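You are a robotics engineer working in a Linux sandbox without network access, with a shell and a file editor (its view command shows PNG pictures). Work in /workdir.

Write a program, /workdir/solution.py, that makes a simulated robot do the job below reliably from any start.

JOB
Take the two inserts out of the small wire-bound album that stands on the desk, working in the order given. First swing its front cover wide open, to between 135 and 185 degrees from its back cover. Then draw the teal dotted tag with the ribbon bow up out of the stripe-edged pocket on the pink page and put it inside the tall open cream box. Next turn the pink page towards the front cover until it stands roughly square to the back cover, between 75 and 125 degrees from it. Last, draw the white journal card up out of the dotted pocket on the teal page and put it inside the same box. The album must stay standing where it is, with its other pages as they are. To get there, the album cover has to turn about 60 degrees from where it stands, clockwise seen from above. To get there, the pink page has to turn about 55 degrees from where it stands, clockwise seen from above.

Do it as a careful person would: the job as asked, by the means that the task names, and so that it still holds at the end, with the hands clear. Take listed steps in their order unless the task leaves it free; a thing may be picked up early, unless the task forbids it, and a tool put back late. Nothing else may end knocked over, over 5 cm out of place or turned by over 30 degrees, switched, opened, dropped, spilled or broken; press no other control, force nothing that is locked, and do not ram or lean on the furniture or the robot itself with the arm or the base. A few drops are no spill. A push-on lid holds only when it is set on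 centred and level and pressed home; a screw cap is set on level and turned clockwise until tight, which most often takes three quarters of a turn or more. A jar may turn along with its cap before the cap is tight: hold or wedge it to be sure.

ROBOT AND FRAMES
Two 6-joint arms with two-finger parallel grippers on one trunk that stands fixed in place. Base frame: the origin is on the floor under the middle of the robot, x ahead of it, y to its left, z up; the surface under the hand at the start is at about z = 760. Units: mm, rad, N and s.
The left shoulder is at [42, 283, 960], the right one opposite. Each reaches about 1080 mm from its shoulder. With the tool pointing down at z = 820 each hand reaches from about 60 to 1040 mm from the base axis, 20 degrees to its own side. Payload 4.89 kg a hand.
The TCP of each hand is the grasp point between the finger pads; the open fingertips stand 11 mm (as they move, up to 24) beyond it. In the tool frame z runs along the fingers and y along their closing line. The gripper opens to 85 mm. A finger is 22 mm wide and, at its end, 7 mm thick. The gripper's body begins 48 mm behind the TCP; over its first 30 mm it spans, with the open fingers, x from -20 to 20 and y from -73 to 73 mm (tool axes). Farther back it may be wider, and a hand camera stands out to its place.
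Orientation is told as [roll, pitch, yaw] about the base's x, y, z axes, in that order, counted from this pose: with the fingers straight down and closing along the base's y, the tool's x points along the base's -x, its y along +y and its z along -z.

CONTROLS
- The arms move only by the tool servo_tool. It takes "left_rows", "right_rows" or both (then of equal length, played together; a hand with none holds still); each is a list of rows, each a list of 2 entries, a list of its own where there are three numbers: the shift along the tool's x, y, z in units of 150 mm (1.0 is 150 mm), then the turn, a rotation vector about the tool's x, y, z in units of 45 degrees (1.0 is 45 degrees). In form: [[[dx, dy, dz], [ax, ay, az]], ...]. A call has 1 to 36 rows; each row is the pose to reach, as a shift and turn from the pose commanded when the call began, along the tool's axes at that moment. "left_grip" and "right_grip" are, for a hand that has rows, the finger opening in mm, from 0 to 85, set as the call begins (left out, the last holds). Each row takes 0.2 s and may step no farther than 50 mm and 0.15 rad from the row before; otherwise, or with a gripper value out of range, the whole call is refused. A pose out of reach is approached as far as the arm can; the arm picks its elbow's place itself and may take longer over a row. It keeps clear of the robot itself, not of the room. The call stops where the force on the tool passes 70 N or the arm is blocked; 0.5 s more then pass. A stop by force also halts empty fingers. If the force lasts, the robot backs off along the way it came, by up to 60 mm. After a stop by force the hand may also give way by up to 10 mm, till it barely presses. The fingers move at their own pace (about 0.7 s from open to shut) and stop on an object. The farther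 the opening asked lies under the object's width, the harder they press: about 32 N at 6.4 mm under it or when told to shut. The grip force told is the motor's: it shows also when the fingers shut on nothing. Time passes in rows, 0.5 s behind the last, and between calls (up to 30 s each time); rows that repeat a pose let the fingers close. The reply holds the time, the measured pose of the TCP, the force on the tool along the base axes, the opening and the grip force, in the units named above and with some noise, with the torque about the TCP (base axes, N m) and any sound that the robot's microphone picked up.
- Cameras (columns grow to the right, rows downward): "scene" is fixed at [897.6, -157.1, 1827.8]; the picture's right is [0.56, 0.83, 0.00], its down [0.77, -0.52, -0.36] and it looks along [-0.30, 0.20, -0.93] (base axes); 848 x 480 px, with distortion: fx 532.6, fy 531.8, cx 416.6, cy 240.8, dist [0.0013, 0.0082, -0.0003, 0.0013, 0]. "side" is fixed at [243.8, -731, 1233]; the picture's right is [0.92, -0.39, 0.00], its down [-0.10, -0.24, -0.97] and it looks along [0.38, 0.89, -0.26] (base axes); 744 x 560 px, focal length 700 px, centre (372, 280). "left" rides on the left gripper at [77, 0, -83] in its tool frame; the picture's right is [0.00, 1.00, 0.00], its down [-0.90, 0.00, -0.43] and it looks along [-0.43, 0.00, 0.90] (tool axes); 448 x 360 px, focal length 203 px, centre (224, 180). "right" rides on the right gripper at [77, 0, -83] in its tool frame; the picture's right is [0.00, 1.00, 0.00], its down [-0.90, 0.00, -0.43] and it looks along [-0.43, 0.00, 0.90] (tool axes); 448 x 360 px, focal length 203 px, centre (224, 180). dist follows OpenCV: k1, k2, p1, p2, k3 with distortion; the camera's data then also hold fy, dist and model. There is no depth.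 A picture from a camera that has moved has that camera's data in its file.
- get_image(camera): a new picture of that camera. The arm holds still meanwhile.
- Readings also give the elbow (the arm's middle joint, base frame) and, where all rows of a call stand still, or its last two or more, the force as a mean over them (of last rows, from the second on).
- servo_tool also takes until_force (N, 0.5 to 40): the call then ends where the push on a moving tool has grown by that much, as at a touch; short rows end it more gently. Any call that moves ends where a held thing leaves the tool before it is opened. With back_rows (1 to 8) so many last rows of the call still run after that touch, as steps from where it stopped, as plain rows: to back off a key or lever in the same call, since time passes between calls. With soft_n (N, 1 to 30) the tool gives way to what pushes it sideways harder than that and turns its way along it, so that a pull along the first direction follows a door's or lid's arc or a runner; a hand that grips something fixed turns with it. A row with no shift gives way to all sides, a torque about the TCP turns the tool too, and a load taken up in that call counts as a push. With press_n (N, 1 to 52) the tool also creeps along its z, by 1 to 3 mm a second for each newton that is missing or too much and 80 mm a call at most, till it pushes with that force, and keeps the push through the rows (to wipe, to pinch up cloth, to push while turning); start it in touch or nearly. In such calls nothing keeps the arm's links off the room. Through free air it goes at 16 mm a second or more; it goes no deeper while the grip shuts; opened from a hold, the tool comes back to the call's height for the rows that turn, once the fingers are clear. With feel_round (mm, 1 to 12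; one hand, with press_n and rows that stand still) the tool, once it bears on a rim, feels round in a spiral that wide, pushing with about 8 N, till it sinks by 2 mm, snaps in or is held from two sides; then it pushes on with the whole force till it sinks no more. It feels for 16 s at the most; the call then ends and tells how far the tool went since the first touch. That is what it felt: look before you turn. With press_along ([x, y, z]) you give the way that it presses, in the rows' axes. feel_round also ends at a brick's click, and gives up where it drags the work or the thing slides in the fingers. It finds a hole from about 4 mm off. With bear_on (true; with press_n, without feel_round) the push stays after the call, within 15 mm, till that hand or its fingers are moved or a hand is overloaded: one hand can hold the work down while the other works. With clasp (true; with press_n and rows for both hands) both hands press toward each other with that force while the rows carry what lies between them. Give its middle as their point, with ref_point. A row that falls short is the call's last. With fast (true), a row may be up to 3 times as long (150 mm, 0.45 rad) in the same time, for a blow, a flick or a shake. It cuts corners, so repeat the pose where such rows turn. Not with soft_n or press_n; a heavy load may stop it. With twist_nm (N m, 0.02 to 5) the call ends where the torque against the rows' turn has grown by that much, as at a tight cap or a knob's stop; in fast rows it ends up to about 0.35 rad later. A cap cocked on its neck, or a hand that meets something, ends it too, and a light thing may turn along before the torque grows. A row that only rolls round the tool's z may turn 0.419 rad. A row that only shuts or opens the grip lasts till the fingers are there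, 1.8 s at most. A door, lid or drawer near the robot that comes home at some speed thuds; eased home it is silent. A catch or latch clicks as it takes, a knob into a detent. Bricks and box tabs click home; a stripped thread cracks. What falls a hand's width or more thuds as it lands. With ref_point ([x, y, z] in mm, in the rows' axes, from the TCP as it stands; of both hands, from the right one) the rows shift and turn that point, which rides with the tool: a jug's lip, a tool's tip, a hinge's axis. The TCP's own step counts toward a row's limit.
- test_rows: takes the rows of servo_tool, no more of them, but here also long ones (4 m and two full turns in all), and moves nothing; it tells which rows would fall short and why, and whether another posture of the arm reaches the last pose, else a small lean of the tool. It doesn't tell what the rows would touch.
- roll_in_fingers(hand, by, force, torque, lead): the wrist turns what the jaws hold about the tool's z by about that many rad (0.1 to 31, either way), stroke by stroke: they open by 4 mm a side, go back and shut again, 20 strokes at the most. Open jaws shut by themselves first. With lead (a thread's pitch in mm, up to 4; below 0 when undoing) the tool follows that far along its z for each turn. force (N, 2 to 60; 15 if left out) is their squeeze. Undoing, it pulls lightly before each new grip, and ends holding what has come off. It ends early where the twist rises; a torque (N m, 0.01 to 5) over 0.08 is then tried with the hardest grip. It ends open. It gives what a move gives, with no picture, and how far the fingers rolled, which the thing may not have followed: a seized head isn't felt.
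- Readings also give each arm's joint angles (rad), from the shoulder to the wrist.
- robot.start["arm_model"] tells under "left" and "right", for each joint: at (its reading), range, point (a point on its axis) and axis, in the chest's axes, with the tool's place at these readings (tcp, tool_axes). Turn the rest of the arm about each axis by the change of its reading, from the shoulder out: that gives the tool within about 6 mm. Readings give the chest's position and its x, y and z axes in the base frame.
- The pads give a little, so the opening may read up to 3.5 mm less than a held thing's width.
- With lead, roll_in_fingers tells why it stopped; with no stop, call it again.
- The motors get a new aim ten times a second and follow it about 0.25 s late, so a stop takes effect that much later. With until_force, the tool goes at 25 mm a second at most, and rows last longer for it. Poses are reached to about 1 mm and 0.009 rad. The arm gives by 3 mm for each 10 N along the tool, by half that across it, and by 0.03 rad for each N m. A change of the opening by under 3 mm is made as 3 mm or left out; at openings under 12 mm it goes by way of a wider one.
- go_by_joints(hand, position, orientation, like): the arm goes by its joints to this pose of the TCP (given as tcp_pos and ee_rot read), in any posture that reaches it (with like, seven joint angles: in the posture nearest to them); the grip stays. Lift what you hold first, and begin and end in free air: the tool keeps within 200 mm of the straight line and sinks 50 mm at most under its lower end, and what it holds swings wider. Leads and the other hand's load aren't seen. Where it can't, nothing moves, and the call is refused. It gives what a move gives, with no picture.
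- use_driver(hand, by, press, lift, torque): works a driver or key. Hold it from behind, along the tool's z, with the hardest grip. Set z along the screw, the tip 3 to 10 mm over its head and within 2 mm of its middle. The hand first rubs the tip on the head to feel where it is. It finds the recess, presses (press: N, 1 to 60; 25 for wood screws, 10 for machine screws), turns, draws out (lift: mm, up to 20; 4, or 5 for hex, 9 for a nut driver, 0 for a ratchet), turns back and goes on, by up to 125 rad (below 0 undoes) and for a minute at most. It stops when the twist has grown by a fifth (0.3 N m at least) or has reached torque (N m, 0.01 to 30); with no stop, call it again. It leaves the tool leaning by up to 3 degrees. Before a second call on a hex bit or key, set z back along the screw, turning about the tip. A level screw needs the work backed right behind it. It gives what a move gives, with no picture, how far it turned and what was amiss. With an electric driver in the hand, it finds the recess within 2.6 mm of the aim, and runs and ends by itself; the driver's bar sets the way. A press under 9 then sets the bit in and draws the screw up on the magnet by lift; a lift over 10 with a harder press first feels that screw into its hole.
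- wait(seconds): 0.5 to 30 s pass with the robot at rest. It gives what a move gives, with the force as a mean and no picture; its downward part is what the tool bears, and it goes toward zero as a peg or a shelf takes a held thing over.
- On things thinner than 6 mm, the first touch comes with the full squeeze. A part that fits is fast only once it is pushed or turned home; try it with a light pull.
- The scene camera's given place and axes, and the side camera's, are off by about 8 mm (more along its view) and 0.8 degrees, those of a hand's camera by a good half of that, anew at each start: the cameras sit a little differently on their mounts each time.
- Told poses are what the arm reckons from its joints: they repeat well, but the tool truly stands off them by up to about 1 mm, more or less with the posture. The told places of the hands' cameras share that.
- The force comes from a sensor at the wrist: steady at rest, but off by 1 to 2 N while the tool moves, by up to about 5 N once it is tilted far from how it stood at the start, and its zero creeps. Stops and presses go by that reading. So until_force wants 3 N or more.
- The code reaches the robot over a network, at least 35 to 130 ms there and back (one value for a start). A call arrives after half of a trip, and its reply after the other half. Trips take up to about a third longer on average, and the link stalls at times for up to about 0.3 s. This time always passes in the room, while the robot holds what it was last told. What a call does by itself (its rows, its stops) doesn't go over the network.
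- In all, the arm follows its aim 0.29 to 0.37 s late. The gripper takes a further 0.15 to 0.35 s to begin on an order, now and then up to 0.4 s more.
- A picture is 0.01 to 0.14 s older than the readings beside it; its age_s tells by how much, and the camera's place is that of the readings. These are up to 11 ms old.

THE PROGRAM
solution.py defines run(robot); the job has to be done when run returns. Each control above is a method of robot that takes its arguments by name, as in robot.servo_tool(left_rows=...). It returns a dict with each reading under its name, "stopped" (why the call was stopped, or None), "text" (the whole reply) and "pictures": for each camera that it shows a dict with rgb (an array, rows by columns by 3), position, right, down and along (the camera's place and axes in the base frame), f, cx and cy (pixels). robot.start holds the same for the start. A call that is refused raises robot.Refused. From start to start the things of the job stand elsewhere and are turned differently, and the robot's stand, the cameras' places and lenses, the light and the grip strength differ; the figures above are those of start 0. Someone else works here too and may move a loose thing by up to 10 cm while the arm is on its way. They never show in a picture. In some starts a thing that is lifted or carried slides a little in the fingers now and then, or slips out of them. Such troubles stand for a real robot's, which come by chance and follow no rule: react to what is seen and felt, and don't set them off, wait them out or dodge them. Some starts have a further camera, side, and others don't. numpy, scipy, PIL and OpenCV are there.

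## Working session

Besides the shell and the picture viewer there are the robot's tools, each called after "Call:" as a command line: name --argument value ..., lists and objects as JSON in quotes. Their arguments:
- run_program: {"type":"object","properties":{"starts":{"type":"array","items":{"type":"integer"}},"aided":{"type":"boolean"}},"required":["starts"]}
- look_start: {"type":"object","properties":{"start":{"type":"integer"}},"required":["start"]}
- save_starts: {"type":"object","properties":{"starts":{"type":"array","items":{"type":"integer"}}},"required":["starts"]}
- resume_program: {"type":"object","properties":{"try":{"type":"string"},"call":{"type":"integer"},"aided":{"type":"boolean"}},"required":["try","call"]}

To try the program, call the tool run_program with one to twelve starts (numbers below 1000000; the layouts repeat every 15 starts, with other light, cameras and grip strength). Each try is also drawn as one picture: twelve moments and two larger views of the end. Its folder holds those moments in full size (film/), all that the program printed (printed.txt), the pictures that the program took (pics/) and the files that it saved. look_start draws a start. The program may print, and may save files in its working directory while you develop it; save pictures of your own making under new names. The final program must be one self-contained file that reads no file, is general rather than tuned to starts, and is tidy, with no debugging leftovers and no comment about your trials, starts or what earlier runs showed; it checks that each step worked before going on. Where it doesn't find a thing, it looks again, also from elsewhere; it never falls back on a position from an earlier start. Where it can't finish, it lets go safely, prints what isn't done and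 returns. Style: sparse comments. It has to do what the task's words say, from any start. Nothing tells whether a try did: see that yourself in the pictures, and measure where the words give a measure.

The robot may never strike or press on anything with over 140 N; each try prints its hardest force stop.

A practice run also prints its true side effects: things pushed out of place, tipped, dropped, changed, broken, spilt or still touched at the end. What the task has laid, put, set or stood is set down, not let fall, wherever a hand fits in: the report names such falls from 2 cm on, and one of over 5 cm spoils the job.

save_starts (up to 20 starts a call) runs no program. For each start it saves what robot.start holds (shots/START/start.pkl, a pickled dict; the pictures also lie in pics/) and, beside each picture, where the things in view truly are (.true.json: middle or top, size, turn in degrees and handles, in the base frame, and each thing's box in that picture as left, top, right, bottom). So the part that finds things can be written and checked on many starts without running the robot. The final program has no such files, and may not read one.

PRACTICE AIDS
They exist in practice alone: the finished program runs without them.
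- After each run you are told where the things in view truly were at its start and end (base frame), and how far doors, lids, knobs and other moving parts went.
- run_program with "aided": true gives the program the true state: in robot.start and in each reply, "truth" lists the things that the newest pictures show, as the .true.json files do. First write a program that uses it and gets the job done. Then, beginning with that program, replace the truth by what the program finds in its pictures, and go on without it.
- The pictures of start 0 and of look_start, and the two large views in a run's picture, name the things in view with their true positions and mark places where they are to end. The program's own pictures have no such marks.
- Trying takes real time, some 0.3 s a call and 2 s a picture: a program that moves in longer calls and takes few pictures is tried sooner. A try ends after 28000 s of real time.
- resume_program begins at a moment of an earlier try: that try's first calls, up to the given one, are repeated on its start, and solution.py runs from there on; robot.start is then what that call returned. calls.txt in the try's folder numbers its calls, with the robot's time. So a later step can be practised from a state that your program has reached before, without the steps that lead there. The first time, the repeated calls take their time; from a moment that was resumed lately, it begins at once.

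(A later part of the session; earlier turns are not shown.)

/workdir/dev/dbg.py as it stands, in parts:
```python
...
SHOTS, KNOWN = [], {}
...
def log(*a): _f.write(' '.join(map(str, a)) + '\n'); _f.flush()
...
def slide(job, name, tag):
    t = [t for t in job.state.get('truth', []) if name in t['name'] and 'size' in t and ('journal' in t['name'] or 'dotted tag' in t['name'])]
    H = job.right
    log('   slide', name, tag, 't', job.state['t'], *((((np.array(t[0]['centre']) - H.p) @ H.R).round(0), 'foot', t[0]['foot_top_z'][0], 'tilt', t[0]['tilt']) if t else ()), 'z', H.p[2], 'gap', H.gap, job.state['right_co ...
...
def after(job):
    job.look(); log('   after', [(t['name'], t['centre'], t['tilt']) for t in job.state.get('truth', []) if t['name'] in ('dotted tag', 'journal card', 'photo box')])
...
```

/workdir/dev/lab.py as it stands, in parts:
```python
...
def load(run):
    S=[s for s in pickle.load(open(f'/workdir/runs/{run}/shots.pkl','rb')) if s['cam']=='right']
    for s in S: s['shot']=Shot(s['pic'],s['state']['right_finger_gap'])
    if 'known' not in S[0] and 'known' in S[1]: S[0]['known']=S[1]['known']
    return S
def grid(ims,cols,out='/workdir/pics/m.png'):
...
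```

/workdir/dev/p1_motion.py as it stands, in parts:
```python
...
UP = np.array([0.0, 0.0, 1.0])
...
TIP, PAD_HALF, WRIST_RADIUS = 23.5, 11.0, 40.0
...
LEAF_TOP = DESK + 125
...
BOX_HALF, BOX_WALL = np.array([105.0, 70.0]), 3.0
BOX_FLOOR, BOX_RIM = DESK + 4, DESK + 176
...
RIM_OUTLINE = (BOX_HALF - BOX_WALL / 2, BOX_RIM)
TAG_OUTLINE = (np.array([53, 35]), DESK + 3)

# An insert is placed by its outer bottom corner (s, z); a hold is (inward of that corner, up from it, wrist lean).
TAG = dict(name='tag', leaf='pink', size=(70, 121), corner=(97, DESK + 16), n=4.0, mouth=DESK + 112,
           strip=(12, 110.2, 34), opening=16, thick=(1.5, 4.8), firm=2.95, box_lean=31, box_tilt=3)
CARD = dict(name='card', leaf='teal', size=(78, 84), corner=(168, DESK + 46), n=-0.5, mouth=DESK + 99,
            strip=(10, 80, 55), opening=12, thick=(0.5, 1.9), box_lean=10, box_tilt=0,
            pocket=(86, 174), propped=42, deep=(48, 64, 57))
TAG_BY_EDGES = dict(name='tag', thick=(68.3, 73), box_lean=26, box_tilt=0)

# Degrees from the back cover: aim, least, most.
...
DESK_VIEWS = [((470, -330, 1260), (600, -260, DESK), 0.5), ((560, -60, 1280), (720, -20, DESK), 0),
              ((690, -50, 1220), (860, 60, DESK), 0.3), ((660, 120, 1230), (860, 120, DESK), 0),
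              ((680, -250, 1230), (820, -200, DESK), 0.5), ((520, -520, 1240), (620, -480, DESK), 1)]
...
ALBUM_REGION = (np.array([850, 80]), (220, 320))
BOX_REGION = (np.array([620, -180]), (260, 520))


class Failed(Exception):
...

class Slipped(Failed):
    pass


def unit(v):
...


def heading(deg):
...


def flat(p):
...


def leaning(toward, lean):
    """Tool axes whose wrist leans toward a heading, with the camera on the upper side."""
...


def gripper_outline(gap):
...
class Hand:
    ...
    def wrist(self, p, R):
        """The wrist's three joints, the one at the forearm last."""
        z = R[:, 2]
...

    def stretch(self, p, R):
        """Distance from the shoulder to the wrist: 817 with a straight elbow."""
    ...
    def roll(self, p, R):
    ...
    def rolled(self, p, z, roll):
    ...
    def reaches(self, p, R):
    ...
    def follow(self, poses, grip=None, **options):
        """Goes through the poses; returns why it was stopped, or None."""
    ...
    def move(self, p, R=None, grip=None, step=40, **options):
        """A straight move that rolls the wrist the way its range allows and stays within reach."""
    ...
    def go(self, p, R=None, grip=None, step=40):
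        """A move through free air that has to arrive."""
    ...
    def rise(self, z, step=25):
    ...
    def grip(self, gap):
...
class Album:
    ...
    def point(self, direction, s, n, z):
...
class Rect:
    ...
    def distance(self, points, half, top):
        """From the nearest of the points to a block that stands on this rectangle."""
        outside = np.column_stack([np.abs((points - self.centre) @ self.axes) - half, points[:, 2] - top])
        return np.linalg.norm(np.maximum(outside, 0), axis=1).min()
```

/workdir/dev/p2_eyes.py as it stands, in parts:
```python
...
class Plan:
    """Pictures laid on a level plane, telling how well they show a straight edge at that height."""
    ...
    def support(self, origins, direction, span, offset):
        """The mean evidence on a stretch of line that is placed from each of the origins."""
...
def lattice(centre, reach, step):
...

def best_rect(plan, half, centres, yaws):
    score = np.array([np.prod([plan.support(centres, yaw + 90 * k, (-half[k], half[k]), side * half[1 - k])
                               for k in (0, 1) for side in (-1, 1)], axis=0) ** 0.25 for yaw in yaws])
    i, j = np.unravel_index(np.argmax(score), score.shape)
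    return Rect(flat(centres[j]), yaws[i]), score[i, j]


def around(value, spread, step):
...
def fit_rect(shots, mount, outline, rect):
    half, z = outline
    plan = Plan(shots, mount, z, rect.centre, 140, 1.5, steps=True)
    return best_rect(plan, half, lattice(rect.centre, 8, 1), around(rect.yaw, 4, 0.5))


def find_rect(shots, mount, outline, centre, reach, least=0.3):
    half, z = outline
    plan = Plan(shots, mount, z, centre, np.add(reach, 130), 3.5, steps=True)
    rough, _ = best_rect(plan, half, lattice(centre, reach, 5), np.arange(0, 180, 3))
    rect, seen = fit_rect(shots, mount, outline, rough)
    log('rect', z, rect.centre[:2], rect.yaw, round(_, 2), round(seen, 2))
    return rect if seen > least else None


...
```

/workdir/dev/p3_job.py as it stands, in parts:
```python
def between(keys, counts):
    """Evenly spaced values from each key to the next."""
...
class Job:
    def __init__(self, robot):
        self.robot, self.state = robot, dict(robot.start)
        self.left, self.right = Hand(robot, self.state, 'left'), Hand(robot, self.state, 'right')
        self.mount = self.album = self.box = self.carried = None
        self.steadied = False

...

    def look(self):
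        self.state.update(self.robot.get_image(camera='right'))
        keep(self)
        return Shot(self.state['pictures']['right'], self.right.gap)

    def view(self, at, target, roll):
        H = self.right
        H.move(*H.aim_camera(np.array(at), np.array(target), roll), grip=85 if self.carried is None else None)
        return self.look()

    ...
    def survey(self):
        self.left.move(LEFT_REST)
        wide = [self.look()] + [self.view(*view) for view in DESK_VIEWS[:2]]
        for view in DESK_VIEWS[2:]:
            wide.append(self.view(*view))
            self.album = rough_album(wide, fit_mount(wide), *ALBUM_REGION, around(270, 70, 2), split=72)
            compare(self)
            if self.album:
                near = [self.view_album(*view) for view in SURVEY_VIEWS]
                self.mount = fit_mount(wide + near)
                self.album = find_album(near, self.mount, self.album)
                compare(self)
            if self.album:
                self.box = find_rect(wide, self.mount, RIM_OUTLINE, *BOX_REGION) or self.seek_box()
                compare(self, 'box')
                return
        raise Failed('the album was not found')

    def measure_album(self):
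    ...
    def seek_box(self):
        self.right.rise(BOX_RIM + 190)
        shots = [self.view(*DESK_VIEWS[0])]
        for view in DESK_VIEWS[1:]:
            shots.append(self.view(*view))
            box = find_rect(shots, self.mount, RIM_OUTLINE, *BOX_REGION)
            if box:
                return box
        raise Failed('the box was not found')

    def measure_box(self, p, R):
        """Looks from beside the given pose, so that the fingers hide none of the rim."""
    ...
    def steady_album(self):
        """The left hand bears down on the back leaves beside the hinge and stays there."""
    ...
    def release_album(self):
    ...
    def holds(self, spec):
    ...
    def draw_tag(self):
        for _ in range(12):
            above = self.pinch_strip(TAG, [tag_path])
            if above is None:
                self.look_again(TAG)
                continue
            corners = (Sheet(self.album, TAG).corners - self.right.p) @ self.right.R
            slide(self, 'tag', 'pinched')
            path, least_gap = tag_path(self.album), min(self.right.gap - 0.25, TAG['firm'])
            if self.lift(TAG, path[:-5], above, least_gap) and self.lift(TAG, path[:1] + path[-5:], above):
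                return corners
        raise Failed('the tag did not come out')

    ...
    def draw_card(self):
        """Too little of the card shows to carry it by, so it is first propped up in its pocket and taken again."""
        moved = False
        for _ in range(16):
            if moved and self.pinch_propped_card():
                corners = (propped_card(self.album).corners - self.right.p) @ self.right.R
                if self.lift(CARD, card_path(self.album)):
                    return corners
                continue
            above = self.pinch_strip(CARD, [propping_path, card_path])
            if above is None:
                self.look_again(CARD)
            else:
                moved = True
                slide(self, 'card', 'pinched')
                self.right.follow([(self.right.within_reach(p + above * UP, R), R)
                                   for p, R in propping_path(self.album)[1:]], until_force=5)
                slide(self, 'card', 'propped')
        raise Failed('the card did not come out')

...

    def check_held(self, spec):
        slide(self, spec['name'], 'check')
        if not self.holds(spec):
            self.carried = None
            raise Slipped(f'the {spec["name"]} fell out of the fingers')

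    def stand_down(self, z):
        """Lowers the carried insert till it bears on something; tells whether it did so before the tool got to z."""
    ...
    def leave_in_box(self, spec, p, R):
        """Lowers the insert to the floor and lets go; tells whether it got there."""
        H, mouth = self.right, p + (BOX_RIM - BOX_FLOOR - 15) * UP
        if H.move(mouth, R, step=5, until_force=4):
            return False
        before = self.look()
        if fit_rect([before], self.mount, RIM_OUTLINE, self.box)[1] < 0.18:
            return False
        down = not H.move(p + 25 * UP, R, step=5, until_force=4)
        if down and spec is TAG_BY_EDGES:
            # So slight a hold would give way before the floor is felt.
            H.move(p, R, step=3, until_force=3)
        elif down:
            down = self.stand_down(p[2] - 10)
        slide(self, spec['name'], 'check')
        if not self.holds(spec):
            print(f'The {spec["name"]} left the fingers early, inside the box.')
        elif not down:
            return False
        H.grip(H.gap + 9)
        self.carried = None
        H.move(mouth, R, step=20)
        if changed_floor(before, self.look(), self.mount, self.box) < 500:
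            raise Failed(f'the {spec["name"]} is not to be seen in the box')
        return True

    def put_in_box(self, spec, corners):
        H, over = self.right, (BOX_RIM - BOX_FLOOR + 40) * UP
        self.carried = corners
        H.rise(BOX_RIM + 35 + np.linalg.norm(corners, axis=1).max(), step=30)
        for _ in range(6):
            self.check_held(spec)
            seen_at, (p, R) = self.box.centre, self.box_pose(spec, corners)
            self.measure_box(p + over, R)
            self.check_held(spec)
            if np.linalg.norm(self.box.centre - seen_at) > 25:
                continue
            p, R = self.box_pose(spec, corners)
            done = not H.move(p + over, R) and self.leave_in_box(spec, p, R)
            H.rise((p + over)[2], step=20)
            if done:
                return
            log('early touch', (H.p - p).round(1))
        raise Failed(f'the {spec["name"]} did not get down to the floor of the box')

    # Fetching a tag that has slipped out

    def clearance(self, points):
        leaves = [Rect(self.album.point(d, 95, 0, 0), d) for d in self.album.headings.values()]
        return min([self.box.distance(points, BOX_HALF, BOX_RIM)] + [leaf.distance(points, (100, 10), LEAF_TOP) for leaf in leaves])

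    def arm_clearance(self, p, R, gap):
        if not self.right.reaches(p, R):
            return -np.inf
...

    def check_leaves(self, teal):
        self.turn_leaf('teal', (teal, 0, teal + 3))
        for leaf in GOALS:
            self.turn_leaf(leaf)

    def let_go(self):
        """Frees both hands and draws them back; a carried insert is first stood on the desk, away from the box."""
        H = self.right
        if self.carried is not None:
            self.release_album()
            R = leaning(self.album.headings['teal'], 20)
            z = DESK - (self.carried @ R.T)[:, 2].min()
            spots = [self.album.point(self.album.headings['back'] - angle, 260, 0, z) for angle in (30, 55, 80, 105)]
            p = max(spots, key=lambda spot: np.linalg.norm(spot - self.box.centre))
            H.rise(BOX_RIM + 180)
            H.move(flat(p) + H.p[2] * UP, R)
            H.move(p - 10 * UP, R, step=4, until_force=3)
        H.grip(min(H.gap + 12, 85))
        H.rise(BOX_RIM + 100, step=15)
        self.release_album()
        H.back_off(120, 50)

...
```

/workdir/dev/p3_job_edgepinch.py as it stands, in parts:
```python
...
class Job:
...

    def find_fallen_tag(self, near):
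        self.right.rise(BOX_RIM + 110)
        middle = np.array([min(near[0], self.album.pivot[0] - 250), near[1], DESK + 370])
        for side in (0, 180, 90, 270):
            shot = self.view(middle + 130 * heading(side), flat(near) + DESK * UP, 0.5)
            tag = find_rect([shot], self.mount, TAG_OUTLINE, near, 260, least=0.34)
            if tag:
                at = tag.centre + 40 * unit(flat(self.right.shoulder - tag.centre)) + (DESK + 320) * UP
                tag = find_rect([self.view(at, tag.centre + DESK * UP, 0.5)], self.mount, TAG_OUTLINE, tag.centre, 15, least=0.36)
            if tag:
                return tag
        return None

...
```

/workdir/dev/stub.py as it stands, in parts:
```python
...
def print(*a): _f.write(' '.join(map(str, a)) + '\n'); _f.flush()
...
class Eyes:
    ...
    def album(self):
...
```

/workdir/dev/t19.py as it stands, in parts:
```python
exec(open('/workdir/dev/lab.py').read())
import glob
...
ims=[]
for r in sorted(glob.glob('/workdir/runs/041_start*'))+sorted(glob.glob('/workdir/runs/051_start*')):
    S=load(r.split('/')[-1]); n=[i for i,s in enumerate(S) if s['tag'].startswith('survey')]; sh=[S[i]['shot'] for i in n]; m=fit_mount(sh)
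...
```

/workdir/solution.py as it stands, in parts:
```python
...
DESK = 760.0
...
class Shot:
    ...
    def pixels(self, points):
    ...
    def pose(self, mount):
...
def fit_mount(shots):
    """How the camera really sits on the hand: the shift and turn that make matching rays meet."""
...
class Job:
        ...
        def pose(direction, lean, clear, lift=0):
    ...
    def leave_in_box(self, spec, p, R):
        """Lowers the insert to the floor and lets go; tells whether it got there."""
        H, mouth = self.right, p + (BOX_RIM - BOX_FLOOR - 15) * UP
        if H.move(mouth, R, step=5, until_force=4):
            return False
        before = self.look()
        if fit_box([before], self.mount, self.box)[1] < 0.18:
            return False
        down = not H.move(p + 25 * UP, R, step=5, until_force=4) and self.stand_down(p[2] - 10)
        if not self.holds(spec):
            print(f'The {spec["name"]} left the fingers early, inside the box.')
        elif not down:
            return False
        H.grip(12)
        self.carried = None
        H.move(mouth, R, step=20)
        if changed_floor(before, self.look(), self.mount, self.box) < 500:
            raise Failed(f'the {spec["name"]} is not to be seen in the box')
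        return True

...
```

```bash
cd /workdir; cat > /tmp/tail.py <<'E'

def run(robot):
    J = Job(robot); J.steadied = True
    H = J.right
    J.release_album()
    import re
    H.move(np.array([480., 0, 1050]), H.rolled(np.array([480., 0, 1050]), -UP, 1.0))
    for lean, hd in ((88, -65), (88, -50), (88, -30), (88, 0), (88, 30), (88, 55), (75, -70), (75, -55), (75, -35), (70, -80), (70, 70), (65, -85), (65, -70)):
            z = np.sin(np.radians(lean)) * heading(hd) - np.cos(np.radians(lean)) * UP
            line = []
            for ex in (388, 438, 488):
                out = ''
                for y in (-400, -250, -100, 0, 100, 200):
                    p = np.array([ex - 22., y, 764])
                    best = None
                    for x in (heading(hd - 90), heading(hd + 90)):
                        R = np.column_stack([x, np.cross(z, x), z])
                        if abs(hd) > 40 and x[0] > 0: continue
                        r = H.roll(p, R)
                        if best is None or abs(r) < abs(best[0]): best = r, R
                    r, R = best
                    q = p - 45 * heading(hd); a = flat(q) + 900 * UP
                    poses = [(a + 60 * UP * (1 - k), H.rolled(a, unit(-UP * (1 - k) + z * k), r)) for k in (0, .5)] + [(a, R), (q, R), (p, R), (p + 100 * UP, R)]
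                    p0, R0 = H.p, H.R
                    rows = [[(R0.T @ (pp - p0) / 150).tolist(), (Rot.from_matrix(R0.T @ RR).as_rotvec() * 4 / np.pi).tolist()] for pp, RR in poses]
                    try: t = robot.test_rows(right_rows=rows)['text']
                    except robot.Refused as e: t = 'REF'
                    m = re.search(r'row (\d+): ([^;]*)', t)
                    out += ' ok' if 'every row' in t else ' ' + (m[1] + ('A' if 'other arm' in m[2] else 'B' if 'body' in m[2] else 'J' if 'joint' in m[2] else '?') if m else 'RF')
                line.append(out)
            print(lean, hd, ' |'.join(line))
E
cat dev/p1_motion.py dev/p2_eyes.py dev/p3_job.py dev/dbg.py /tmp/tail.py > solution.py
```

```text
(no output)
```

Call:
resume_program --try "037_start61" --call 55 --aided true

```text
start 61: the program ran to its end; ended at 136 s after 239 calls; force stops 0; side effects: none; picture: runs/053_start61/film.png
truly, at the start (base frame, mm): album cover middle [826.0, 135.0, 822.0], turned to 100.0 degrees (shut 0.0, open 194.0); dotted tag middle [890.0, 81.0, 840.0], turned -125.0 degrees; photo box middle [504.0, -192.0, 848.0], turned 113.0 degrees; pink page middle [875.0, 56.0, 820.0], turned to 45.0 degrees (shut 0.0, open 186.0); journal card middle [937.0, 1.0, 848.0], turned -86.0 degrees
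truly, at the end (base frame, mm): album cover middle [863.0, 209.0, 822.0], turned to 148.6 degrees (shut 0.0, open 194.0); dotted tag middle [746.0, -32.0, 762.0], turned -22.0 degrees; photo box middle [504.0, -192.0, 848.0], turned 113.0 degrees; pink page middle [872.0, 57.0, 820.0], turned to 46.7 degrees (shut 0.0, open 186.0); journal card middle [937.0, 1.0, 848.0], turned -86.0 degrees
truly, parts that move: album cover turns from 0 (shut) to 194 (open) degrees: 100 at the start, 100 to 148.6 on the way, 148.6 at the end; pink page turns from 0 (shut) to 186 (open) degrees: 45 at the start, 45 to 46.7 on the way, 46.7 at the end; gold dotted page turns from 0 (shut) to 178 (open) degrees: 3 at the start, 3 to 3 on the way, 3 at the end; teal page turns from 0 (shut) to 182 (open) degrees: 6.6 at the start, 6.6 to 6.6 on the way, 6.6 at the end; purple drawer slides from 0 (shut) to 240 (open) mm: 0 at the start, 0 to 0 on the way, 0 at the end; twine drawer slides from 0 (shut) to 240 (open) mm: 0 at the start, 0 to 0 on the way, 0 at the end; white drawer slides from 0 (shut) to 240 (open) mm: 0 at the start, 0 to 0 on the way, 0 at the end; yellow drawer slides from 0 (shut) to 240 (open) mm: 0 at the start, 0 to 0 on the way, 0 at the end
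88 -65  3B ok ok 3A ok 3J | 3J ok ok ok ok 3J | 3J 5B ok ok 3B 2A
88 -50  3B 4B 4B 3A 3A 3A | 3B 3B ok 3A 3A 3J | 3B 3J 5B ok ok 3J
88 -30  2B 3J 3J 3A 3A 2A | 2B 3B 3J 3J 3A 3A | 3B 3B 3J 3J 3A 3A
88 0  2B 2B 3B 3B 3B 3A | 2B 2B 3B 3B 3B 3A | 2B 3B 3B 3B 3B 3A
88 30  2B 2B 3B 3B 3B 3B | 3B 2B 3B 3B 3B 3B | 3B 3B 3J 3J 4B 4B
88 55  3B 2B 3B 3J 3B 3B | ok 4B 3B 3J 4J ok | ok 5? 3J 3J 4J ok
75 -70  ok ok ok ok ok 3J | ok ok ok ok ok 3J | ok ok ok ok ok 2A
75 -55  3B ok ok 3A 3A 4A | 4B ok ok ok 4A ok | ok ok ok ok ok 3J
75 -35  2B 4B 4B 3A 3A 3A | 3B 4B 4B 4B 3A 3A | 4J 4B 4B ok 3A 3A
70 -80  ok ok ok ok ok 3J | ok ok ok ok ok 3J | ok ok ok ok ok 2A
70 70  ok 3B 3B 4B ok ok | ok ok 3B ok ok ok | ok ok ok ok ok ok
65 -85  ok ok ok ok ok 3J | ok ok ok ok ok 2A | ok ok ok ok 3A 2A
65 -70  ok ok ok ok ok 3J | ok ok ok ok ok 3J | ok ok ok ok ok 2A
```

```bash
cd /workdir; cp dev/good_040.py solution.py; cat > dev/t21.py <<'E'
exec(open('/workdir/dev/lab.py').read())
import glob
ims=[]
for r in sorted(glob.glob('/workdir/runs/051_start*')):
    S=load(r.split('/')[-1]); m=fit_mount([s['shot'] for s in S if s['tag'].startswith('survey')])
    F=[s for s in S if s['tag'].startswith('find_fallen')]
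    if len(F)<2: continue
    s=F[1]; t=s['known']['dotted tag']; c=t['centre']
    x,y=np.meshgrid(np.arange(-90,90,0.5),np.arange(90,-90,-0.5))
    pts=np.dstack([x+c[0],y+c[1],np.full(x.shape,DESK+3)])
    at,ax=s['shot'].pose(m); px=s['shot'].pixels((pts-at)@ax).astype(np.float32)
    im=cv2.remap(s['shot'].rgb,px,None,cv2.INTER_CUBIC)
    cv2.putText(im,f"{r[-3:]} {c} {t['size']}",(3,14),0,0.38,(0,255,0)); cv2.putText(im,f"yaw {t['yaw']} tilt {t['tilt']} {t['foot_top_z']}",(3,30),0,0.38,(0,255,0))
    cv2.circle(im,(180,180),2,(255,0,0),-1)
    ims.append(im)
grid(ims,4)
E
python dev/t21.py
```

```text
(no output)
```

View /workdir/pics/m.png

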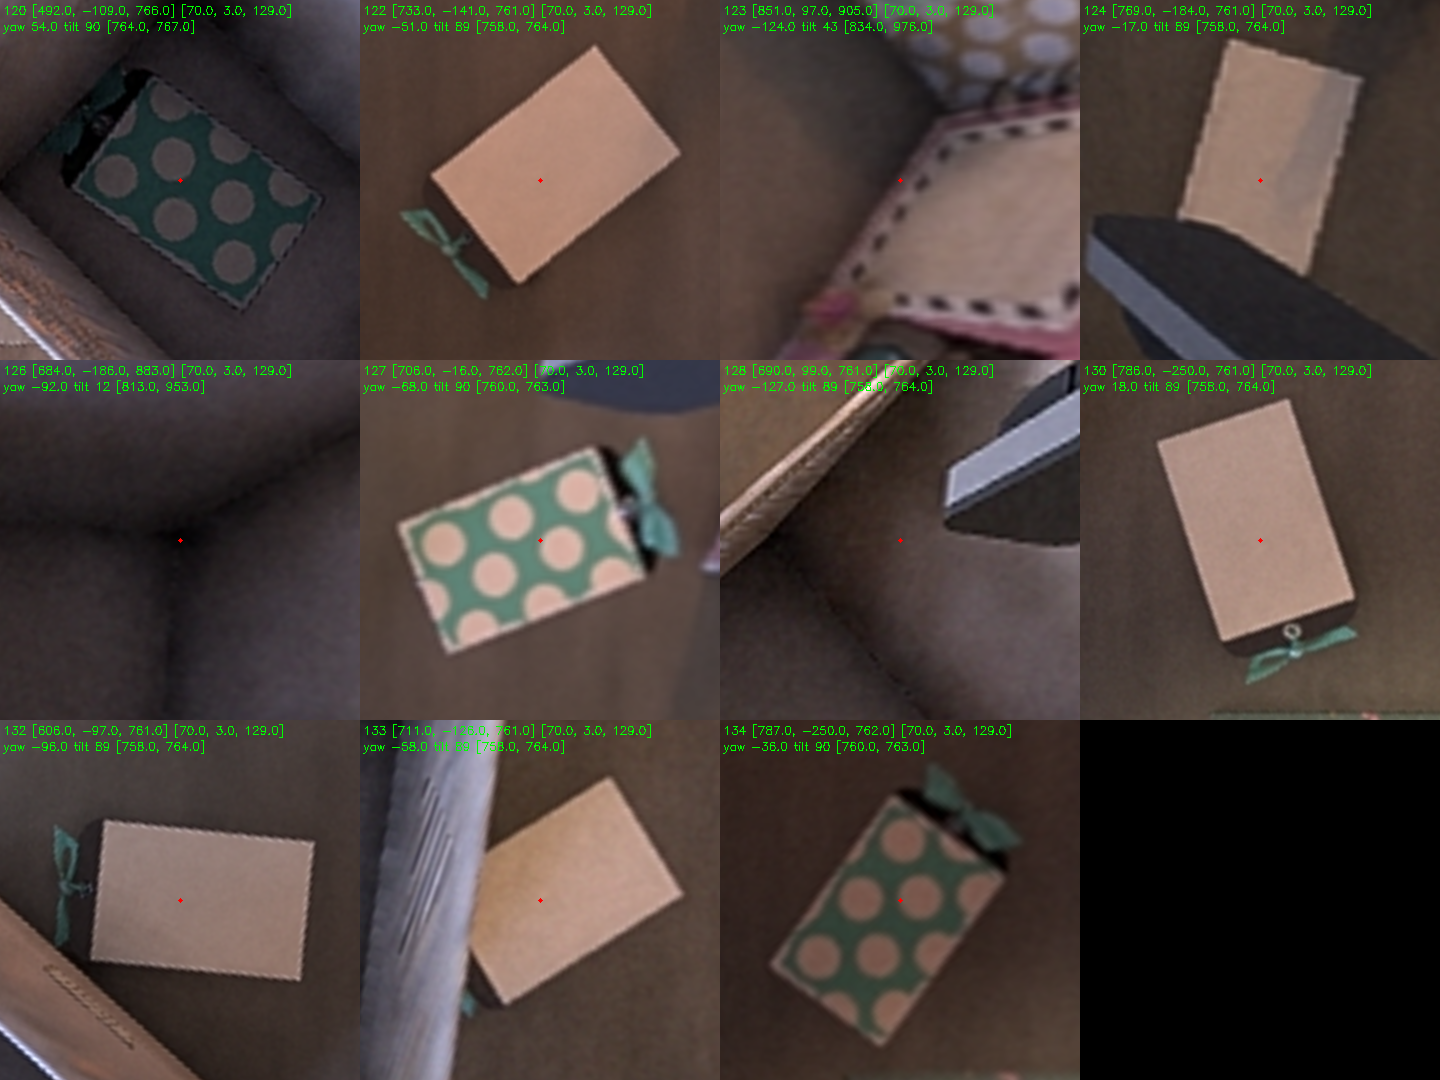

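```bash
cd /workdir; cat > /tmp/tail.py <<'E'

def run(robot):
    J = Job(robot); J.steadied = True
    H = J.right
    J.release_album()
    J.left.move(np.array([480., 560, 1150])); print(J.left.p)
    import re
    H.move(np.array([480., 0, 1050]), H.rolled(np.array([480., 0, 1050]), -UP, 1.0))
    first = True
    for lean, hd in ((72, -70), (72, 70), (72, -78), (72, 78)):
            z = np.sin(np.radians(lean)) * heading(hd) - np.cos(np.radians(lean)) * UP
            line = []
            for ex in (388, 438, 488):
                out = ''
                for y in (-500, -400, -250, -100, 0, 50, 100, 150, 200, 250, 300):
                    p = np.array([ex - 26., y, 765])
                    x = heading(hd + 90 * np.sign(hd))
                    R = np.column_stack([x, np.cross(z, x), z]); r = H.roll(p, R)
                    q = p - 45 * heading(hd); a = flat(q) + 1000 * UP
                    poses = [(a + 60 * UP * (1 - k), H.rolled(a, unit(-UP * (1 - k) + z * k), r)) for k in (0, .5)] + [(a, R), (q, R), (p, R), (p + 230 * UP, R)]
                    p0, R0 = H.p, H.R
                    rows = [[(R0.T @ (pp - p0) / 150).tolist(), (Rot.from_matrix(R0.T @ RR).as_rotvec() * 4 / np.pi).tolist()] for pp, RR in poses]
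                    try: rep = robot.test_rows(right_rows=rows); t = rep['text']
                    except robot.Refused as e: t = 'REF'
                    m = re.search(r'row (\d+): ([^;]*)', t)
                    if first and m: print(rep.keys(), t); first = False
                    out += ' ok' if 'every row' in t else ' ' + (m[1] + ('A' if 'other arm' in m[2] else 'B' if 'body' in m[2] else 'J' if 'joint' in m[2] else '?') if m else 'RF')
                line.append(out)
            print(lean, hd, ' |'.join(line))
            for y in (-400, 0, 200):
                p = np.array([412., y, 765]); print('   ', y, round(H.roll(p, R), 2), round(H.stretch(p, R)), H.wrist(p, R).round().tolist())
E
cat dev/p1_motion.py dev/p2_eyes.py dev/p3_job.py dev/dbg.py /tmp/tail.py > solution.py
```

```text
(no output)
```

Call:
resume_program --try "037_start61" --call 55 --aided true

```text
start 61: the program ran to its end; ended at 128 s after 138 calls; force stops 0; side effects: none; picture: runs/054_start61/film.png
truly, at the start (base frame, mm): album cover middle [826.0, 135.0, 822.0], turned to 100.0 degrees (shut 0.0, open 194.0); dotted tag middle [890.0, 81.0, 840.0], turned -125.0 degrees; photo box middle [504.0, -192.0, 848.0], turned 113.0 degrees; pink page middle [875.0, 56.0, 820.0], turned to 45.0 degrees (shut 0.0, open 186.0); journal card middle [937.0, 1.0, 848.0], turned -86.0 degrees
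truly, at the end (base frame, mm): album cover middle [863.0, 209.0, 822.0], turned to 148.6 degrees (shut 0.0, open 194.0); dotted tag middle [746.0, -32.0, 762.0], turned -22.0 degrees; photo box middle [504.0, -192.0, 848.0], turned 113.0 degrees; pink page middle [872.0, 57.0, 820.0], turned to 46.7 degrees (shut 0.0, open 186.0); journal card middle [937.0, 1.0, 848.0], turned -86.0 degrees
truly, parts that move: album cover turns from 0 (shut) to 194 (open) degrees: 100 at the start, 100 to 148.6 on the way, 148.6 at the end; pink page turns from 0 (shut) to 186 (open) degrees: 45 at the start, 45 to 46.7 on the way, 46.7 at the end; gold dotted page turns from 0 (shut) to 178 (open) degrees: 3 at the start, 3 to 3 on the way, 3 at the end; teal page turns from 0 (shut) to 182 (open) degrees: 6.6 at the start, 6.6 to 6.6 on the way, 6.6 at the end; purple drawer slides from 0 (shut) to 240 (open) mm: 0 at the start, 0 to 0 on the way, 0 at the end; twine drawer slides from 0 (shut) to 240 (open) mm: 0 at the start, 0 to 0 on the way, 0 at the end; white drawer slides from 0 (shut) to 240 (open) mm: 0 at the start, 0 to 0 on the way, 0 at the end; yellow drawer slides from 0 (shut) to 240 (open) mm: 0 at the start, 0 to 0 on the way, 0 at the end
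[ 479.8  560.3 1152.1]
dict_keys(['stopped', 'text', 'right hand would fall short', 'truth', 'pictures']) right hand would fall short: row 4, 5, 6 (row 4: the arm would meet the robot's body; short by 195.0 mm and 0.0 rad; another posture of the arm reaches the last pose)
72 -70  4B ok ok ok 4A 4A 4A 3A 2A 2A 2J | ok ok ok ok ok ok ok 3J 3J 2J 2J | ok ok ok ok ok ok ok 3J 3J 2J 2J
    -400 -0.05 267 [[333.0, -184.0, 840.0], [239.0, -216.0, 835.0], [283.0, -343.0, 835.0]]
    0 1.16 632 [[333.0, 216.0, 840.0], [306.0, 176.0, 927.0], [416.0, 100.0, 927.0]]
    200 1.25 827 [[333.0, 416.0, 840.0], [314.0, 378.0, 930.0], [433.0, 317.0, 930.0]]
72 70  ok ok 3B 3B 4B ok ok ok ok ok ok | ok ok ok 4B ok ok ok ok ok ok ok | ok ok ok ok ok ok ok ok ok ok ok
    -400 -1.21 265 [[333.0, -616.0, 840.0], [310.0, -577.0, 929.0], [195.0, -646.0, 929.0]]
    0 1.13 334 [[333.0, -216.0, 840.0], [284.0, -228.0, 754.0], [315.0, -358.0, 754.0]]
    200 1.39 483 [[333.0, -16.0, 840.0], [306.0, -39.0, 746.0], [392.0, -142.0, 746.0]]
72 -78  5B ok ok ok ok ok 4A 3J 3J 2J 2J | ok ok ok ok ok ok ok 3J 2J 2J 2J | ok ok ok ok ok ok 3J 3J 2J 2J 1J
    -400 0.37 286 [[364.0, -175.0, 840.0], [275.0, -205.0, 874.0], [318.0, -332.0, 874.0]]
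    0 1.24 657 [[364.0, 225.0, 840.0], [338.0, 190.0, 930.0], [447.0, 111.0, 930.0]]
    200 1.31 849 [[364.0, 425.0, 840.0], [346.0, 391.0, 932.0], [463.0, 327.0, 932.0]]
72 78  ok ok 4B 4B ok ok ok ok ok ok ok | ok ok ok ok ok ok ok ok ok ok ok | ok ok ok ok ok ok ok ok ok ok ok
    -400 -1.26 300 [[364.0, -625.0, 840.0], [340.0, -590.0, 930.0], [230.0, -666.0, 930.0]]
    0 0.94 335 [[364.0, -225.0, 840.0], [301.0, -237.0, 763.0], [326.0, -369.0, 763.0]]
    200 1.31 489 [[364.0, -25.0, 840.0], [332.0, -49.0, 748.0], [413.0, -156.0, 748.0]]
```

```bash
cd /workdir; python - <<'E'
import re
def sub(path, pairs):
    s=open(path).read()
    for a,b in pairs:
        assert s.count(a)==1,(s.count(a),a)
        s=s.replace(a,b)
    open(path,'w').write(s)
sub('dev/p1_motion.py',[
("TAG_OUTLINE = (np.array([53, 35]), DESK + 3)\n",""),
("""           strip=(12, 110.2, 34), opening=16, thick=(1.5, 4.8), firm=2.95, box_lean=31, box_tilt=3)""",
 """           strip=(12, 110.2, 34), opening=16, thick=(1.5, 4.8), firm=2.95, box_lean=31, box_tilt=3,
           outline=(np.array([52.5, 35]), DESK + 3))"""),
("""            pocket=(86, 174), propped=42, deep=(48, 64, 57))
TAG_BY_EDGES = dict(name='tag', thick=(68.3, 73), box_lean=26, box_tilt=0)
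""","""            pocket=(86, 174), propped=42, deep=(48, 64, 57), outline=(np.array([42, 39]), DESK + 1))
# A fallen insert is slid to the desk's edge: how far its middle stays inside, and its heading from the edge's normal.
LEDGE_INSIDE, LEDGE_TURN = 13, -62
"""),
("""BOX_REGION = (np.array([620, -180]), (260, 520))
""","""BOX_REGION = (np.array([620, -180]), (260, 520))
EDGE_REGION = (np.array([430, -130]), (190, 0))
"""),
("class Slipped(Failed):","class Lost(Failed):"),
('''        """From the nearest of the points to a block that stands on this rectangle."""
        outside = np.column_stack([np.abs((points - self.centre) @ self.axes) - half, points[:, 2] - top])
        return np.linalg.norm(np.maximum(outside, 0), axis=1).min()''',
'''        """From each of the points to a block that stands on this rectangle."""
        beside = np.maximum(np.abs((points - self.centre) @ self.axes) - half, 0)
        return np.hypot(np.linalg.norm(beside, axis=-1), np.maximum(points[..., 2] - top, 0))'''),
])
sub('dev/p2_eyes.py',[
("""def best_rect(plan, half, centres, yaws):
    score = np.array([np.prod([plan.support(centres, yaw + 90 * k, (-half[k], half[k]), side * half[1 - k])
                               for k in (0, 1) for side in (-1, 1)], axis=0) ** 0.25 for yaw in yaws])
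    i, j = np.unravel_index(np.argmax(score), score.shape)
    return Rect(flat(centres[j]), yaws[i]), score[i, j]
""","""def rect_scores(plan, half, centres, yaws):
    return np.array([gmean([plan.support(centres, yaw + 90 * k, (-half[k], half[k]), side * half[1 - k])
                            for k in (0, 1) for side in (-1, 1)]) for yaw in yaws])


def best_rect(scores, centres, yaws):
    i, j = np.unravel_index(np.argmax(scores), scores.shape)
    return Rect(flat(centres[j]), yaws[i]), scores[i, j]
"""),
("""    half, z = outline
    plan = Plan(shots, mount, z, rect.centre, 140, 1.5, steps=True)
    return best_rect(plan, half, lattice(rect.centre, 8, 1), around(rect.yaw, 4, 0.5))
""","""    (half, z), poses = outline, (lattice(rect.centre, 8, 1), around(rect.yaw, 4, 0.5))
    return best_rect(rect_scores(Plan(shots, mount, z, rect.centre, 140, 1.5, steps=True), half, *poses), *poses)
"""),
('''def find_rect(shots, mount, outline, centre, reach, least=0.3):
    half, z = outline
    plan = Plan(shots, mount, z, centre, np.add(reach, 130), 3.5, steps=True)
    rough, _ = best_rect(plan, half, lattice(centre, reach, 5), np.arange(0, 180, 3))
    rect, seen = fit_rect(shots, mount, outline, rough)
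    log('rect', z, rect.centre[:2], rect.yaw, round(_, 2), round(seen, 2))
    return rect if seen > least else None
''','''def find_rect(shots, mount, outline, centre, reach, least=0.3, earlier=None):
    """The rectangle that shows best; one that the earlier pictures show too does not count."""
    (half, z), poses = outline, (lattice(centre, reach, 5), np.arange(0, 180, 3))

    def scores(pictures):
        return rect_scores(Plan(pictures, mount, z, centre, np.add(reach, 130), 3.5, steps=True), half, *poses)

    rough, _ = best_rect(scores(shots) - (scores(earlier) if earlier else 0), *poses)
    rect, seen = fit_rect(shots, mount, outline, rough)
    log('rect', z, rect.centre[:2], rect.yaw, round(_, 2), round(seen, 2))
    return rect if seen > least else None


def find_edge(shots, mount):
    """A point of the desk's front edge and the heading from there onto the desk."""
    plan = Plan(shots, mount, DESK, EDGE_REGION[0], np.add(EDGE_REGION[1], (70, 320)), 2.5, steps=True)
    origins, yaws = lattice(*EDGE_REGION, 1), around(0, 10, 0.25)
    edge, seen = best_rect(np.array([plan.support(origins, yaw + 90, (-300, 300), 0) for yaw in yaws]), origins, yaws)
    log('edge', edge.centre[:2], edge.yaw, round(seen, 2))
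    return edge if seen > 0.16 else None
'''),
])
s=open('dev/p3_job.py').read()
a=s.index('    # Fetching a tag that has slipped out'); b=s.index('    def check_leaves')
new='''    # Fetching an insert that has slipped out

    def clearance(self, points):
        leaves = [Rect(self.album.point(d, 95, 0, 0), d).distance(points, (100, 10), LEAF_TOP) for d in self.album.headings.values()]
        return np.min([self.box.distance(points, BOX_HALF, BOX_RIM)] + leaves, axis=0)

    def arm_clearance(self, poses, gap):
        H, filled = self.right, np.vstack([gripper_outline(gap)[::3] * (k, k, 1) for k in (0.25, 0.5, 0.75, 1)])
        if not all(H.reaches(p, R) for p, R in poses):
            return -np.inf
        hand, wrist = [p + filled @ R.T for p, R in poses], [between(H.wrist(p, R), (5, 5)) for p, R in poses]
        return min(self.clearance(np.array(hand)).min(), self.clearance(np.array(wrist)).min() - WRIST_RADIUS)

    def look_down(self, spot, side, away):
        self.right.rise(BOX_RIM + 70)
        return self.view(flat(spot) + away * heading(side) + (DESK + 360) * UP, flat(spot) + DESK * UP, 0.5)

    def find_fallen(self, spec, near):
        """Looks from several sides, then closely at what may be the insert."""
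        for side, away in [(180, 30)] + [(side, 190) for side in (0, 90, 180, 270)]:
            shot = self.look_down(near, side, away)
            seen = find_rect([shot], self.mount, spec['outline'], near, 280, least=0.32, earlier=self.desk_shots)
            if seen and np.linalg.norm(seen.centre - flat(near)) + away > 80:
                seen = find_rect([self.look_down(seen.centre, side, 30)], self.mount, spec['outline'], seen.centre, 15)
            if seen:
                return seen
        return None

    def ledge_path(self, spec, lying, edge):
        """Comes down beside the desk and in over the jutting end of an insert; the pads close on its faces."""
        R = leaning(edge.yaw + 110, 72) @ Rot.from_euler('z', 90, degrees=True).as_matrix()
        end, across = lying.centre - spec['outline'][0][0] * lying.axes[:, 0], lying.axes[:, 1]
        p = end - across * (26 + (end - edge.centre) @ edge.axes[:, 0]) / (across @ edge.axes[:, 0]) + (DESK + 5) * UP
        behind = p + 42 * heading(edge.yaw + 110)
        return [(behind + 140 * UP, R), (behind, R), (p, R)]

    def next_stop(self, spec, start, edge):
        """Where to slide to next, on a way with at most one bend to a free place at the edge."""
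        def cost(a, b):
            crowding = np.maximum(115 - self.clearance(np.linspace(a, b, 12)), 0) / 20
            return np.linalg.norm(b - a, axis=-1) * (1 + crowding ** 2).mean(0)

        goals = np.array([edge.centre + edge.axes @ (LEDGE_INSIDE, s) for s in range(-300, 240, 15)])
        goals = np.array([goal for goal in goals if self.clearance(goal) > 85 and
                          self.arm_clearance(self.ledge_path(spec, Rect(goal, edge.yaw + LEDGE_TURN), edge), 34) > 15])
        if not len(goals):
            raise Failed("there is no room at the desk's edge")
        bends = np.array([start] + [edge.centre + edge.axes @ spot for spot in lattice(np.array([200, 0]), (140, 300), 20)])
        costs = cost(start, bends)[:, None] + cost(bends[:, None], goals[None]) + 30 * (np.arange(len(bends)) > 0)[:, None]
        i, j = np.unravel_index(np.argmin(costs), costs.shape)
        way = (bends[i] if i else goals[j]) - start
        return start + way * min(1, 200 / np.linalg.norm(way))

    def drag(self, spec, lying, to, turn):
        """Slides a lying insert under the fingertips; where there is room to spread them, they turn it too."""
        H, (half, z) = self.right, spec['outline']

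        def path(R, turn, count):
            turned = [Rot.from_euler('z', turn * k / count, degrees=True).as_matrix() @ R for k in range(count + 1)]
            return [(p + z * UP - TIP * R[:, 2], R) for p, R in zip(np.linspace(lying.centre, to, count + 1), turned)]

        spread = [(leaning(lying.yaw + side, 0), turn * share, 2 * half[0] - 30) for share in (1, 0.5) for side in (-90, 90)]
        shut = [(leaning(side, lean), 0, 0) for lean in (0, 15, 30) for side in range(0, 360, 20)]
        R, turn, gap = next(((R, turn, gap) for least, options in ((12, spread + shut), (5, shut)) for R, turn, gap in options
                             if self.arm_clearance(path(R, turn, 5), gap) > least), (None,) * 3)
        if R is None:
            raise Failed(f'the fallen {spec["name"]} is out of reach')
        poses = path(R, turn, 28)
        p = poses[0][0]
        log('drag', lying.centre[:2], lying.yaw, 'to', to[:2].round(), 'turn', turn, 'gap', gap, 'lean', R[2, 2].round(2))
        H.go(flat(p) + (BOX_RIM + 50) * UP, R, grip=gap)
        if not H.move(p + 45 * UP, R, step=15) and H.move(p - 20 * UP, R, step=3, until_force=3):
            H.follow([(H.p, R)] * 6 + [(q + H.p - p, R) for q, R in poses[1:]], press_n=13, press_along=(R.T @ -UP).tolist())
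            H.move(H.p + 15 * UP, step=5)

    def pinch_at_ledge(self, spec, lying, edge):
        """Lifts an insert that juts out over the edge; returns its corners in the tool's frame, or None."""
        H, (above, behind, (p, R)) = self.right, self.ledge_path(spec, lying, edge)
        H.go(*above, grip=34)
        if H.move(*behind, step=5, until_force=5) or H.move(p, R, step=4, until_force=4):
            H.move(*behind, step=10)
            return None
        H.grip(0)
        slide(self, spec['name'], 'ledge')
        H.rise(DESK + 60, step=5)
        H.rise(BOX_RIM + 60)
        slide(self, spec['name'], 'raised')
        upright = flat(p) + 70 * edge.axes[:, 0] + (BOX_RIM + 160) * UP
        H.move(upright, H.rolled(upright, -UP, H.roll(p, R)))
        spots = np.array(list(product((-1, 1), repeat=2))) * spec['outline'][0] @ lying.axes.T + lying.centre - flat(p)
        corners = spots @ np.column_stack([R[:, 0], 0 * UP, unit(flat(R[:, 2]))])
        return corners if self.holds(spec) else None

    def fetch(self, spec):
        """A flat insert can't be pinched off the desk, so it is slid part way over the front edge and taken there."""
        name, near, edge = spec['name'], self.right.p, find_edge(self.desk_shots, self.mount)
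        self.release_album()
        for _ in range(16):
            lying = self.find_fallen(spec, near)
            if self.box.distance(lying.centre if lying else flat(near), BOX_HALF, BOX_RIM) <= (0 if lying else 30):
                print(f'The {name} slipped out of the fingers into the box.')
                return
            edge = edge or find_edge([self.look_down(EDGE_REGION[0], side, 90) for side in (0, 180)], self.mount)
            if not (lying and edge):
                raise Failed(f"the {name} is not in the fingers, and it or the desk's edge is not to be seen")
            self.box = find_rect([self.look_down(self.box.centre, 180, 30)], self.mount, RIM_OUTLINE, self.box.centre, 130) or self.box
            turn = (edge.yaw + LEDGE_TURN - lying.yaw + 90) % 180 - 90
            lying, near = Rect(lying.centre, edge.yaw + LEDGE_TURN - turn), self.next_stop(spec, lying.centre, edge)
            miss = (near - lying.centre) @ edge.axes
            log('miss', miss.round(1), 'turn', turn)
            if abs(turn) > 10 or abs(miss[0]) > 5 or abs(miss[1]) > 15:
                self.drag(spec, lying, near, turn)
                continue
            corners = self.pinch_at_ledge(spec, lying, edge)
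            if corners is not None:
                try:
                    return self.put_in_box(spec, corners)
                except Lost:
                    near = self.right.p
        raise Failed(f'the {name} could not be taken off the desk')

    # The whole job

    def stow(self, spec, draw):
        self.steady_album()
        try:
            self.put_in_box(spec, draw())
        except Lost:
            self.fetch(spec)
        self.release_album()
        self.measure_album()

'''
open('dev/p3_job.py','w').write(s[:a]+new+s[b:])
sub('dev/p3_job.py',[
("self.mount = self.album = self.box = self.carried = None\n","self.mount = self.album = self.box = self.desk_shots = None\n        self.carried = self.corners = None\n"),
("""    def look(self):
""","""    def look(self):
        self.check_held()
"""),
("""                self.box = find_rect(wide, self.mount, RIM_OUTLINE, *BOX_REGION) or self.seek_box()
""","""                self.desk_shots = wide
                self.box = find_rect(wide, self.mount, RIM_OUTLINE, *BOX_REGION) or self.seek_box()
"""),
("""        self.right.rise(BOX_RIM + 190)
        shots = [self.view(*DESK_VIEWS[0])]
        for view in DESK_VIEWS[1:]:
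""","""        self.right.rise(BOX_RIM + 190)
        views = DESK_VIEWS
        if self.box:
            rim = self.box.centre + BOX_RIM * UP
            views = [(rim + 360 * UP, rim + 110 * heading(side), roll) for side, roll in ((0, -0.3), (90, 1.3))] + views
        shots = [self.view(*views[0])]
        for view in views[1:]:
"""),
("raise Failed('the tag did not come out')","raise Lost('the tag did not come out')"),
("raise Failed('the card did not come out')","raise Lost('the card did not come out')"),
("""    def check_held(self, spec):
        slide(self, spec['name'], 'check')
        if not self.holds(spec):
            self.carried = None
            raise Slipped(f'the {spec["name"]} fell out of the fingers')
""","""    def check_held(self):
        if self.carried and not self.holds(self.carried):
            slide(self, self.carried['name'], 'check')
            name, self.carried = self.carried['name'], None
            raise Lost(f'the {name} fell out of the fingers')
"""),
("""        down = not H.move(p + 25 * UP, R, step=5, until_force=4)
        if down and spec is TAG_BY_EDGES:
            # So slight a hold would give way before the floor is felt.
            H.move(p, R, step=3, until_force=3)
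        elif down:
            down = self.stand_down(p[2] - 10)
""","""        down = not H.move(p + 25 * UP, R, step=5, until_force=4) and self.stand_down(p[2] - 10)
"""),
("""        self.carried = corners
""","""        self.carried, self.corners = spec, corners
"""),
("""            self.check_held(spec)
            seen_at, (p, R)""","""            self.check_held()
            seen_at, (p, R)"""),
("""            self.measure_box(p + over, R)
            self.check_held(spec)
""","""            self.measure_box(p + over, R)
"""),
("z = DESK - (self.carried @ R.T)[:, 2].min()","z = DESK - (self.corners @ R.T)[:, 2].min()"),
("grip=85 if self.carried is None else None","grip=None if self.carried else 85"),
("        if self.carried is not None:\n","        if self.carried:\n"),
])
E
cat > /tmp/tail.py <<'E'

_find = Job.find_fallen
def find(self, spec, near):
    t = _find(self, spec, near); k = KNOWN['dotted tag' if spec is TAG else 'journal card']
    log('   near', np.round(near[:2]), 'found', t and (t.centre[:2], t.yaw), 'true', k['centre'], k['yaw'], k['tilt'], 'box', self.box.centre[:2], 't', self.state['t'])
    return t
Job.find_fallen = find
def run(robot):
    S = pickle.load(open('/workdir/runs/039_start61/shots.pkl', 'rb')) if False else None
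    J = Job(robot); J.steadied = True
    p0, R0 = J.right.p, J.right.R
    J.release_album()
    J.right.rise(1100)
    wide = [J.view(*v) for v in DESK_VIEWS[:3]]
    J.mount = fit_mount(wide)
    J.desk_shots = wide[:1]
    J.album = Album(np.array([927., 130, 0]), dict(back=280.4, gold=277, teal=273.5, pink=233.5, cover=131.3))
    J.box = Rect(np.array([504., -192, 0]), 113)
    e = find_edge(wide, J.mount)
    J.desk_shots = None
    globals()['find_edge'] = lambda *a: e
    J.right.move(p0, R0)
    try: J.fetch(TAG)
    except Failed as t: print('failed', t)
    after(J)
    pickle.dump(SHOTS, open('shots.pkl', 'wb'))
E
cat dev/p1_motion.py dev/p2_eyes.py dev/p3_job.py dev/dbg.py /tmp/tail.py > solution.py; python -m py_compile solution.py
```

```text
(no output)
```

Call:
resume_program --try "037_start61" --call 55 --aided true

```text
start 61: the program ran to its end; ended at 312 s after 90 calls; force stops 0; side effects: none; picture: runs/055_start61/film.png
truly, at the start (base frame, mm): album cover middle [826.0, 135.0, 822.0], turned to 100.0 degrees (shut 0.0, open 194.0); dotted tag middle [890.0, 81.0, 840.0], turned -125.0 degrees; photo box middle [504.0, -192.0, 848.0], turned 113.0 degrees; pink page middle [875.0, 56.0, 820.0], turned to 45.0 degrees (shut 0.0, open 186.0); journal card middle [937.0, 1.0, 848.0], turned -86.0 degrees
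truly, at the end (base frame, mm): album cover middle [863.0, 209.0, 822.0], turned to 148.6 degrees (shut 0.0, open 194.0); dotted tag middle [464.0, -166.0, 766.0], turned 28.0 degrees; photo box middle [504.0, -192.0, 848.0], turned 113.0 degrees; pink page middle [872.0, 57.0, 820.0], turned to 46.7 degrees (shut 0.0, open 186.0); journal card middle [937.0, 1.0, 848.0], turned -86.0 degrees
truly, parts that move: album cover turns from 0 (shut) to 194 (open) degrees: 100 at the start, 100 to 148.6 on the way, 148.6 at the end; pink page turns from 0 (shut) to 186 (open) degrees: 45 at the start, 45 to 46.7 on the way, 46.7 at the end; gold dotted page turns from 0 (shut) to 178 (open) degrees: 3 at the start, 3 to 3 on the way, 3 at the end; teal page turns from 0 (shut) to 182 (open) degrees: 6.6 at the start, 6.6 to 6.6 on the way, 6.6 at the end; purple drawer slides from 0 (shut) to 240 (open) mm: 0 at the start, 0 to 0 on the way, 0 at the end; twine drawer slides from 0 (shut) to 240 (open) mm: 0 at the start, 0 to 0 on the way, 0 at the end; white drawer slides from 0 (shut) to 240 (open) mm: 0 at the start, 0 to 0 on the way, 0 at the end; yellow drawer slides from 0 (shut) to 240 (open) mm: 0 at the start, 0 to 0 on the way, 0 at the end
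```

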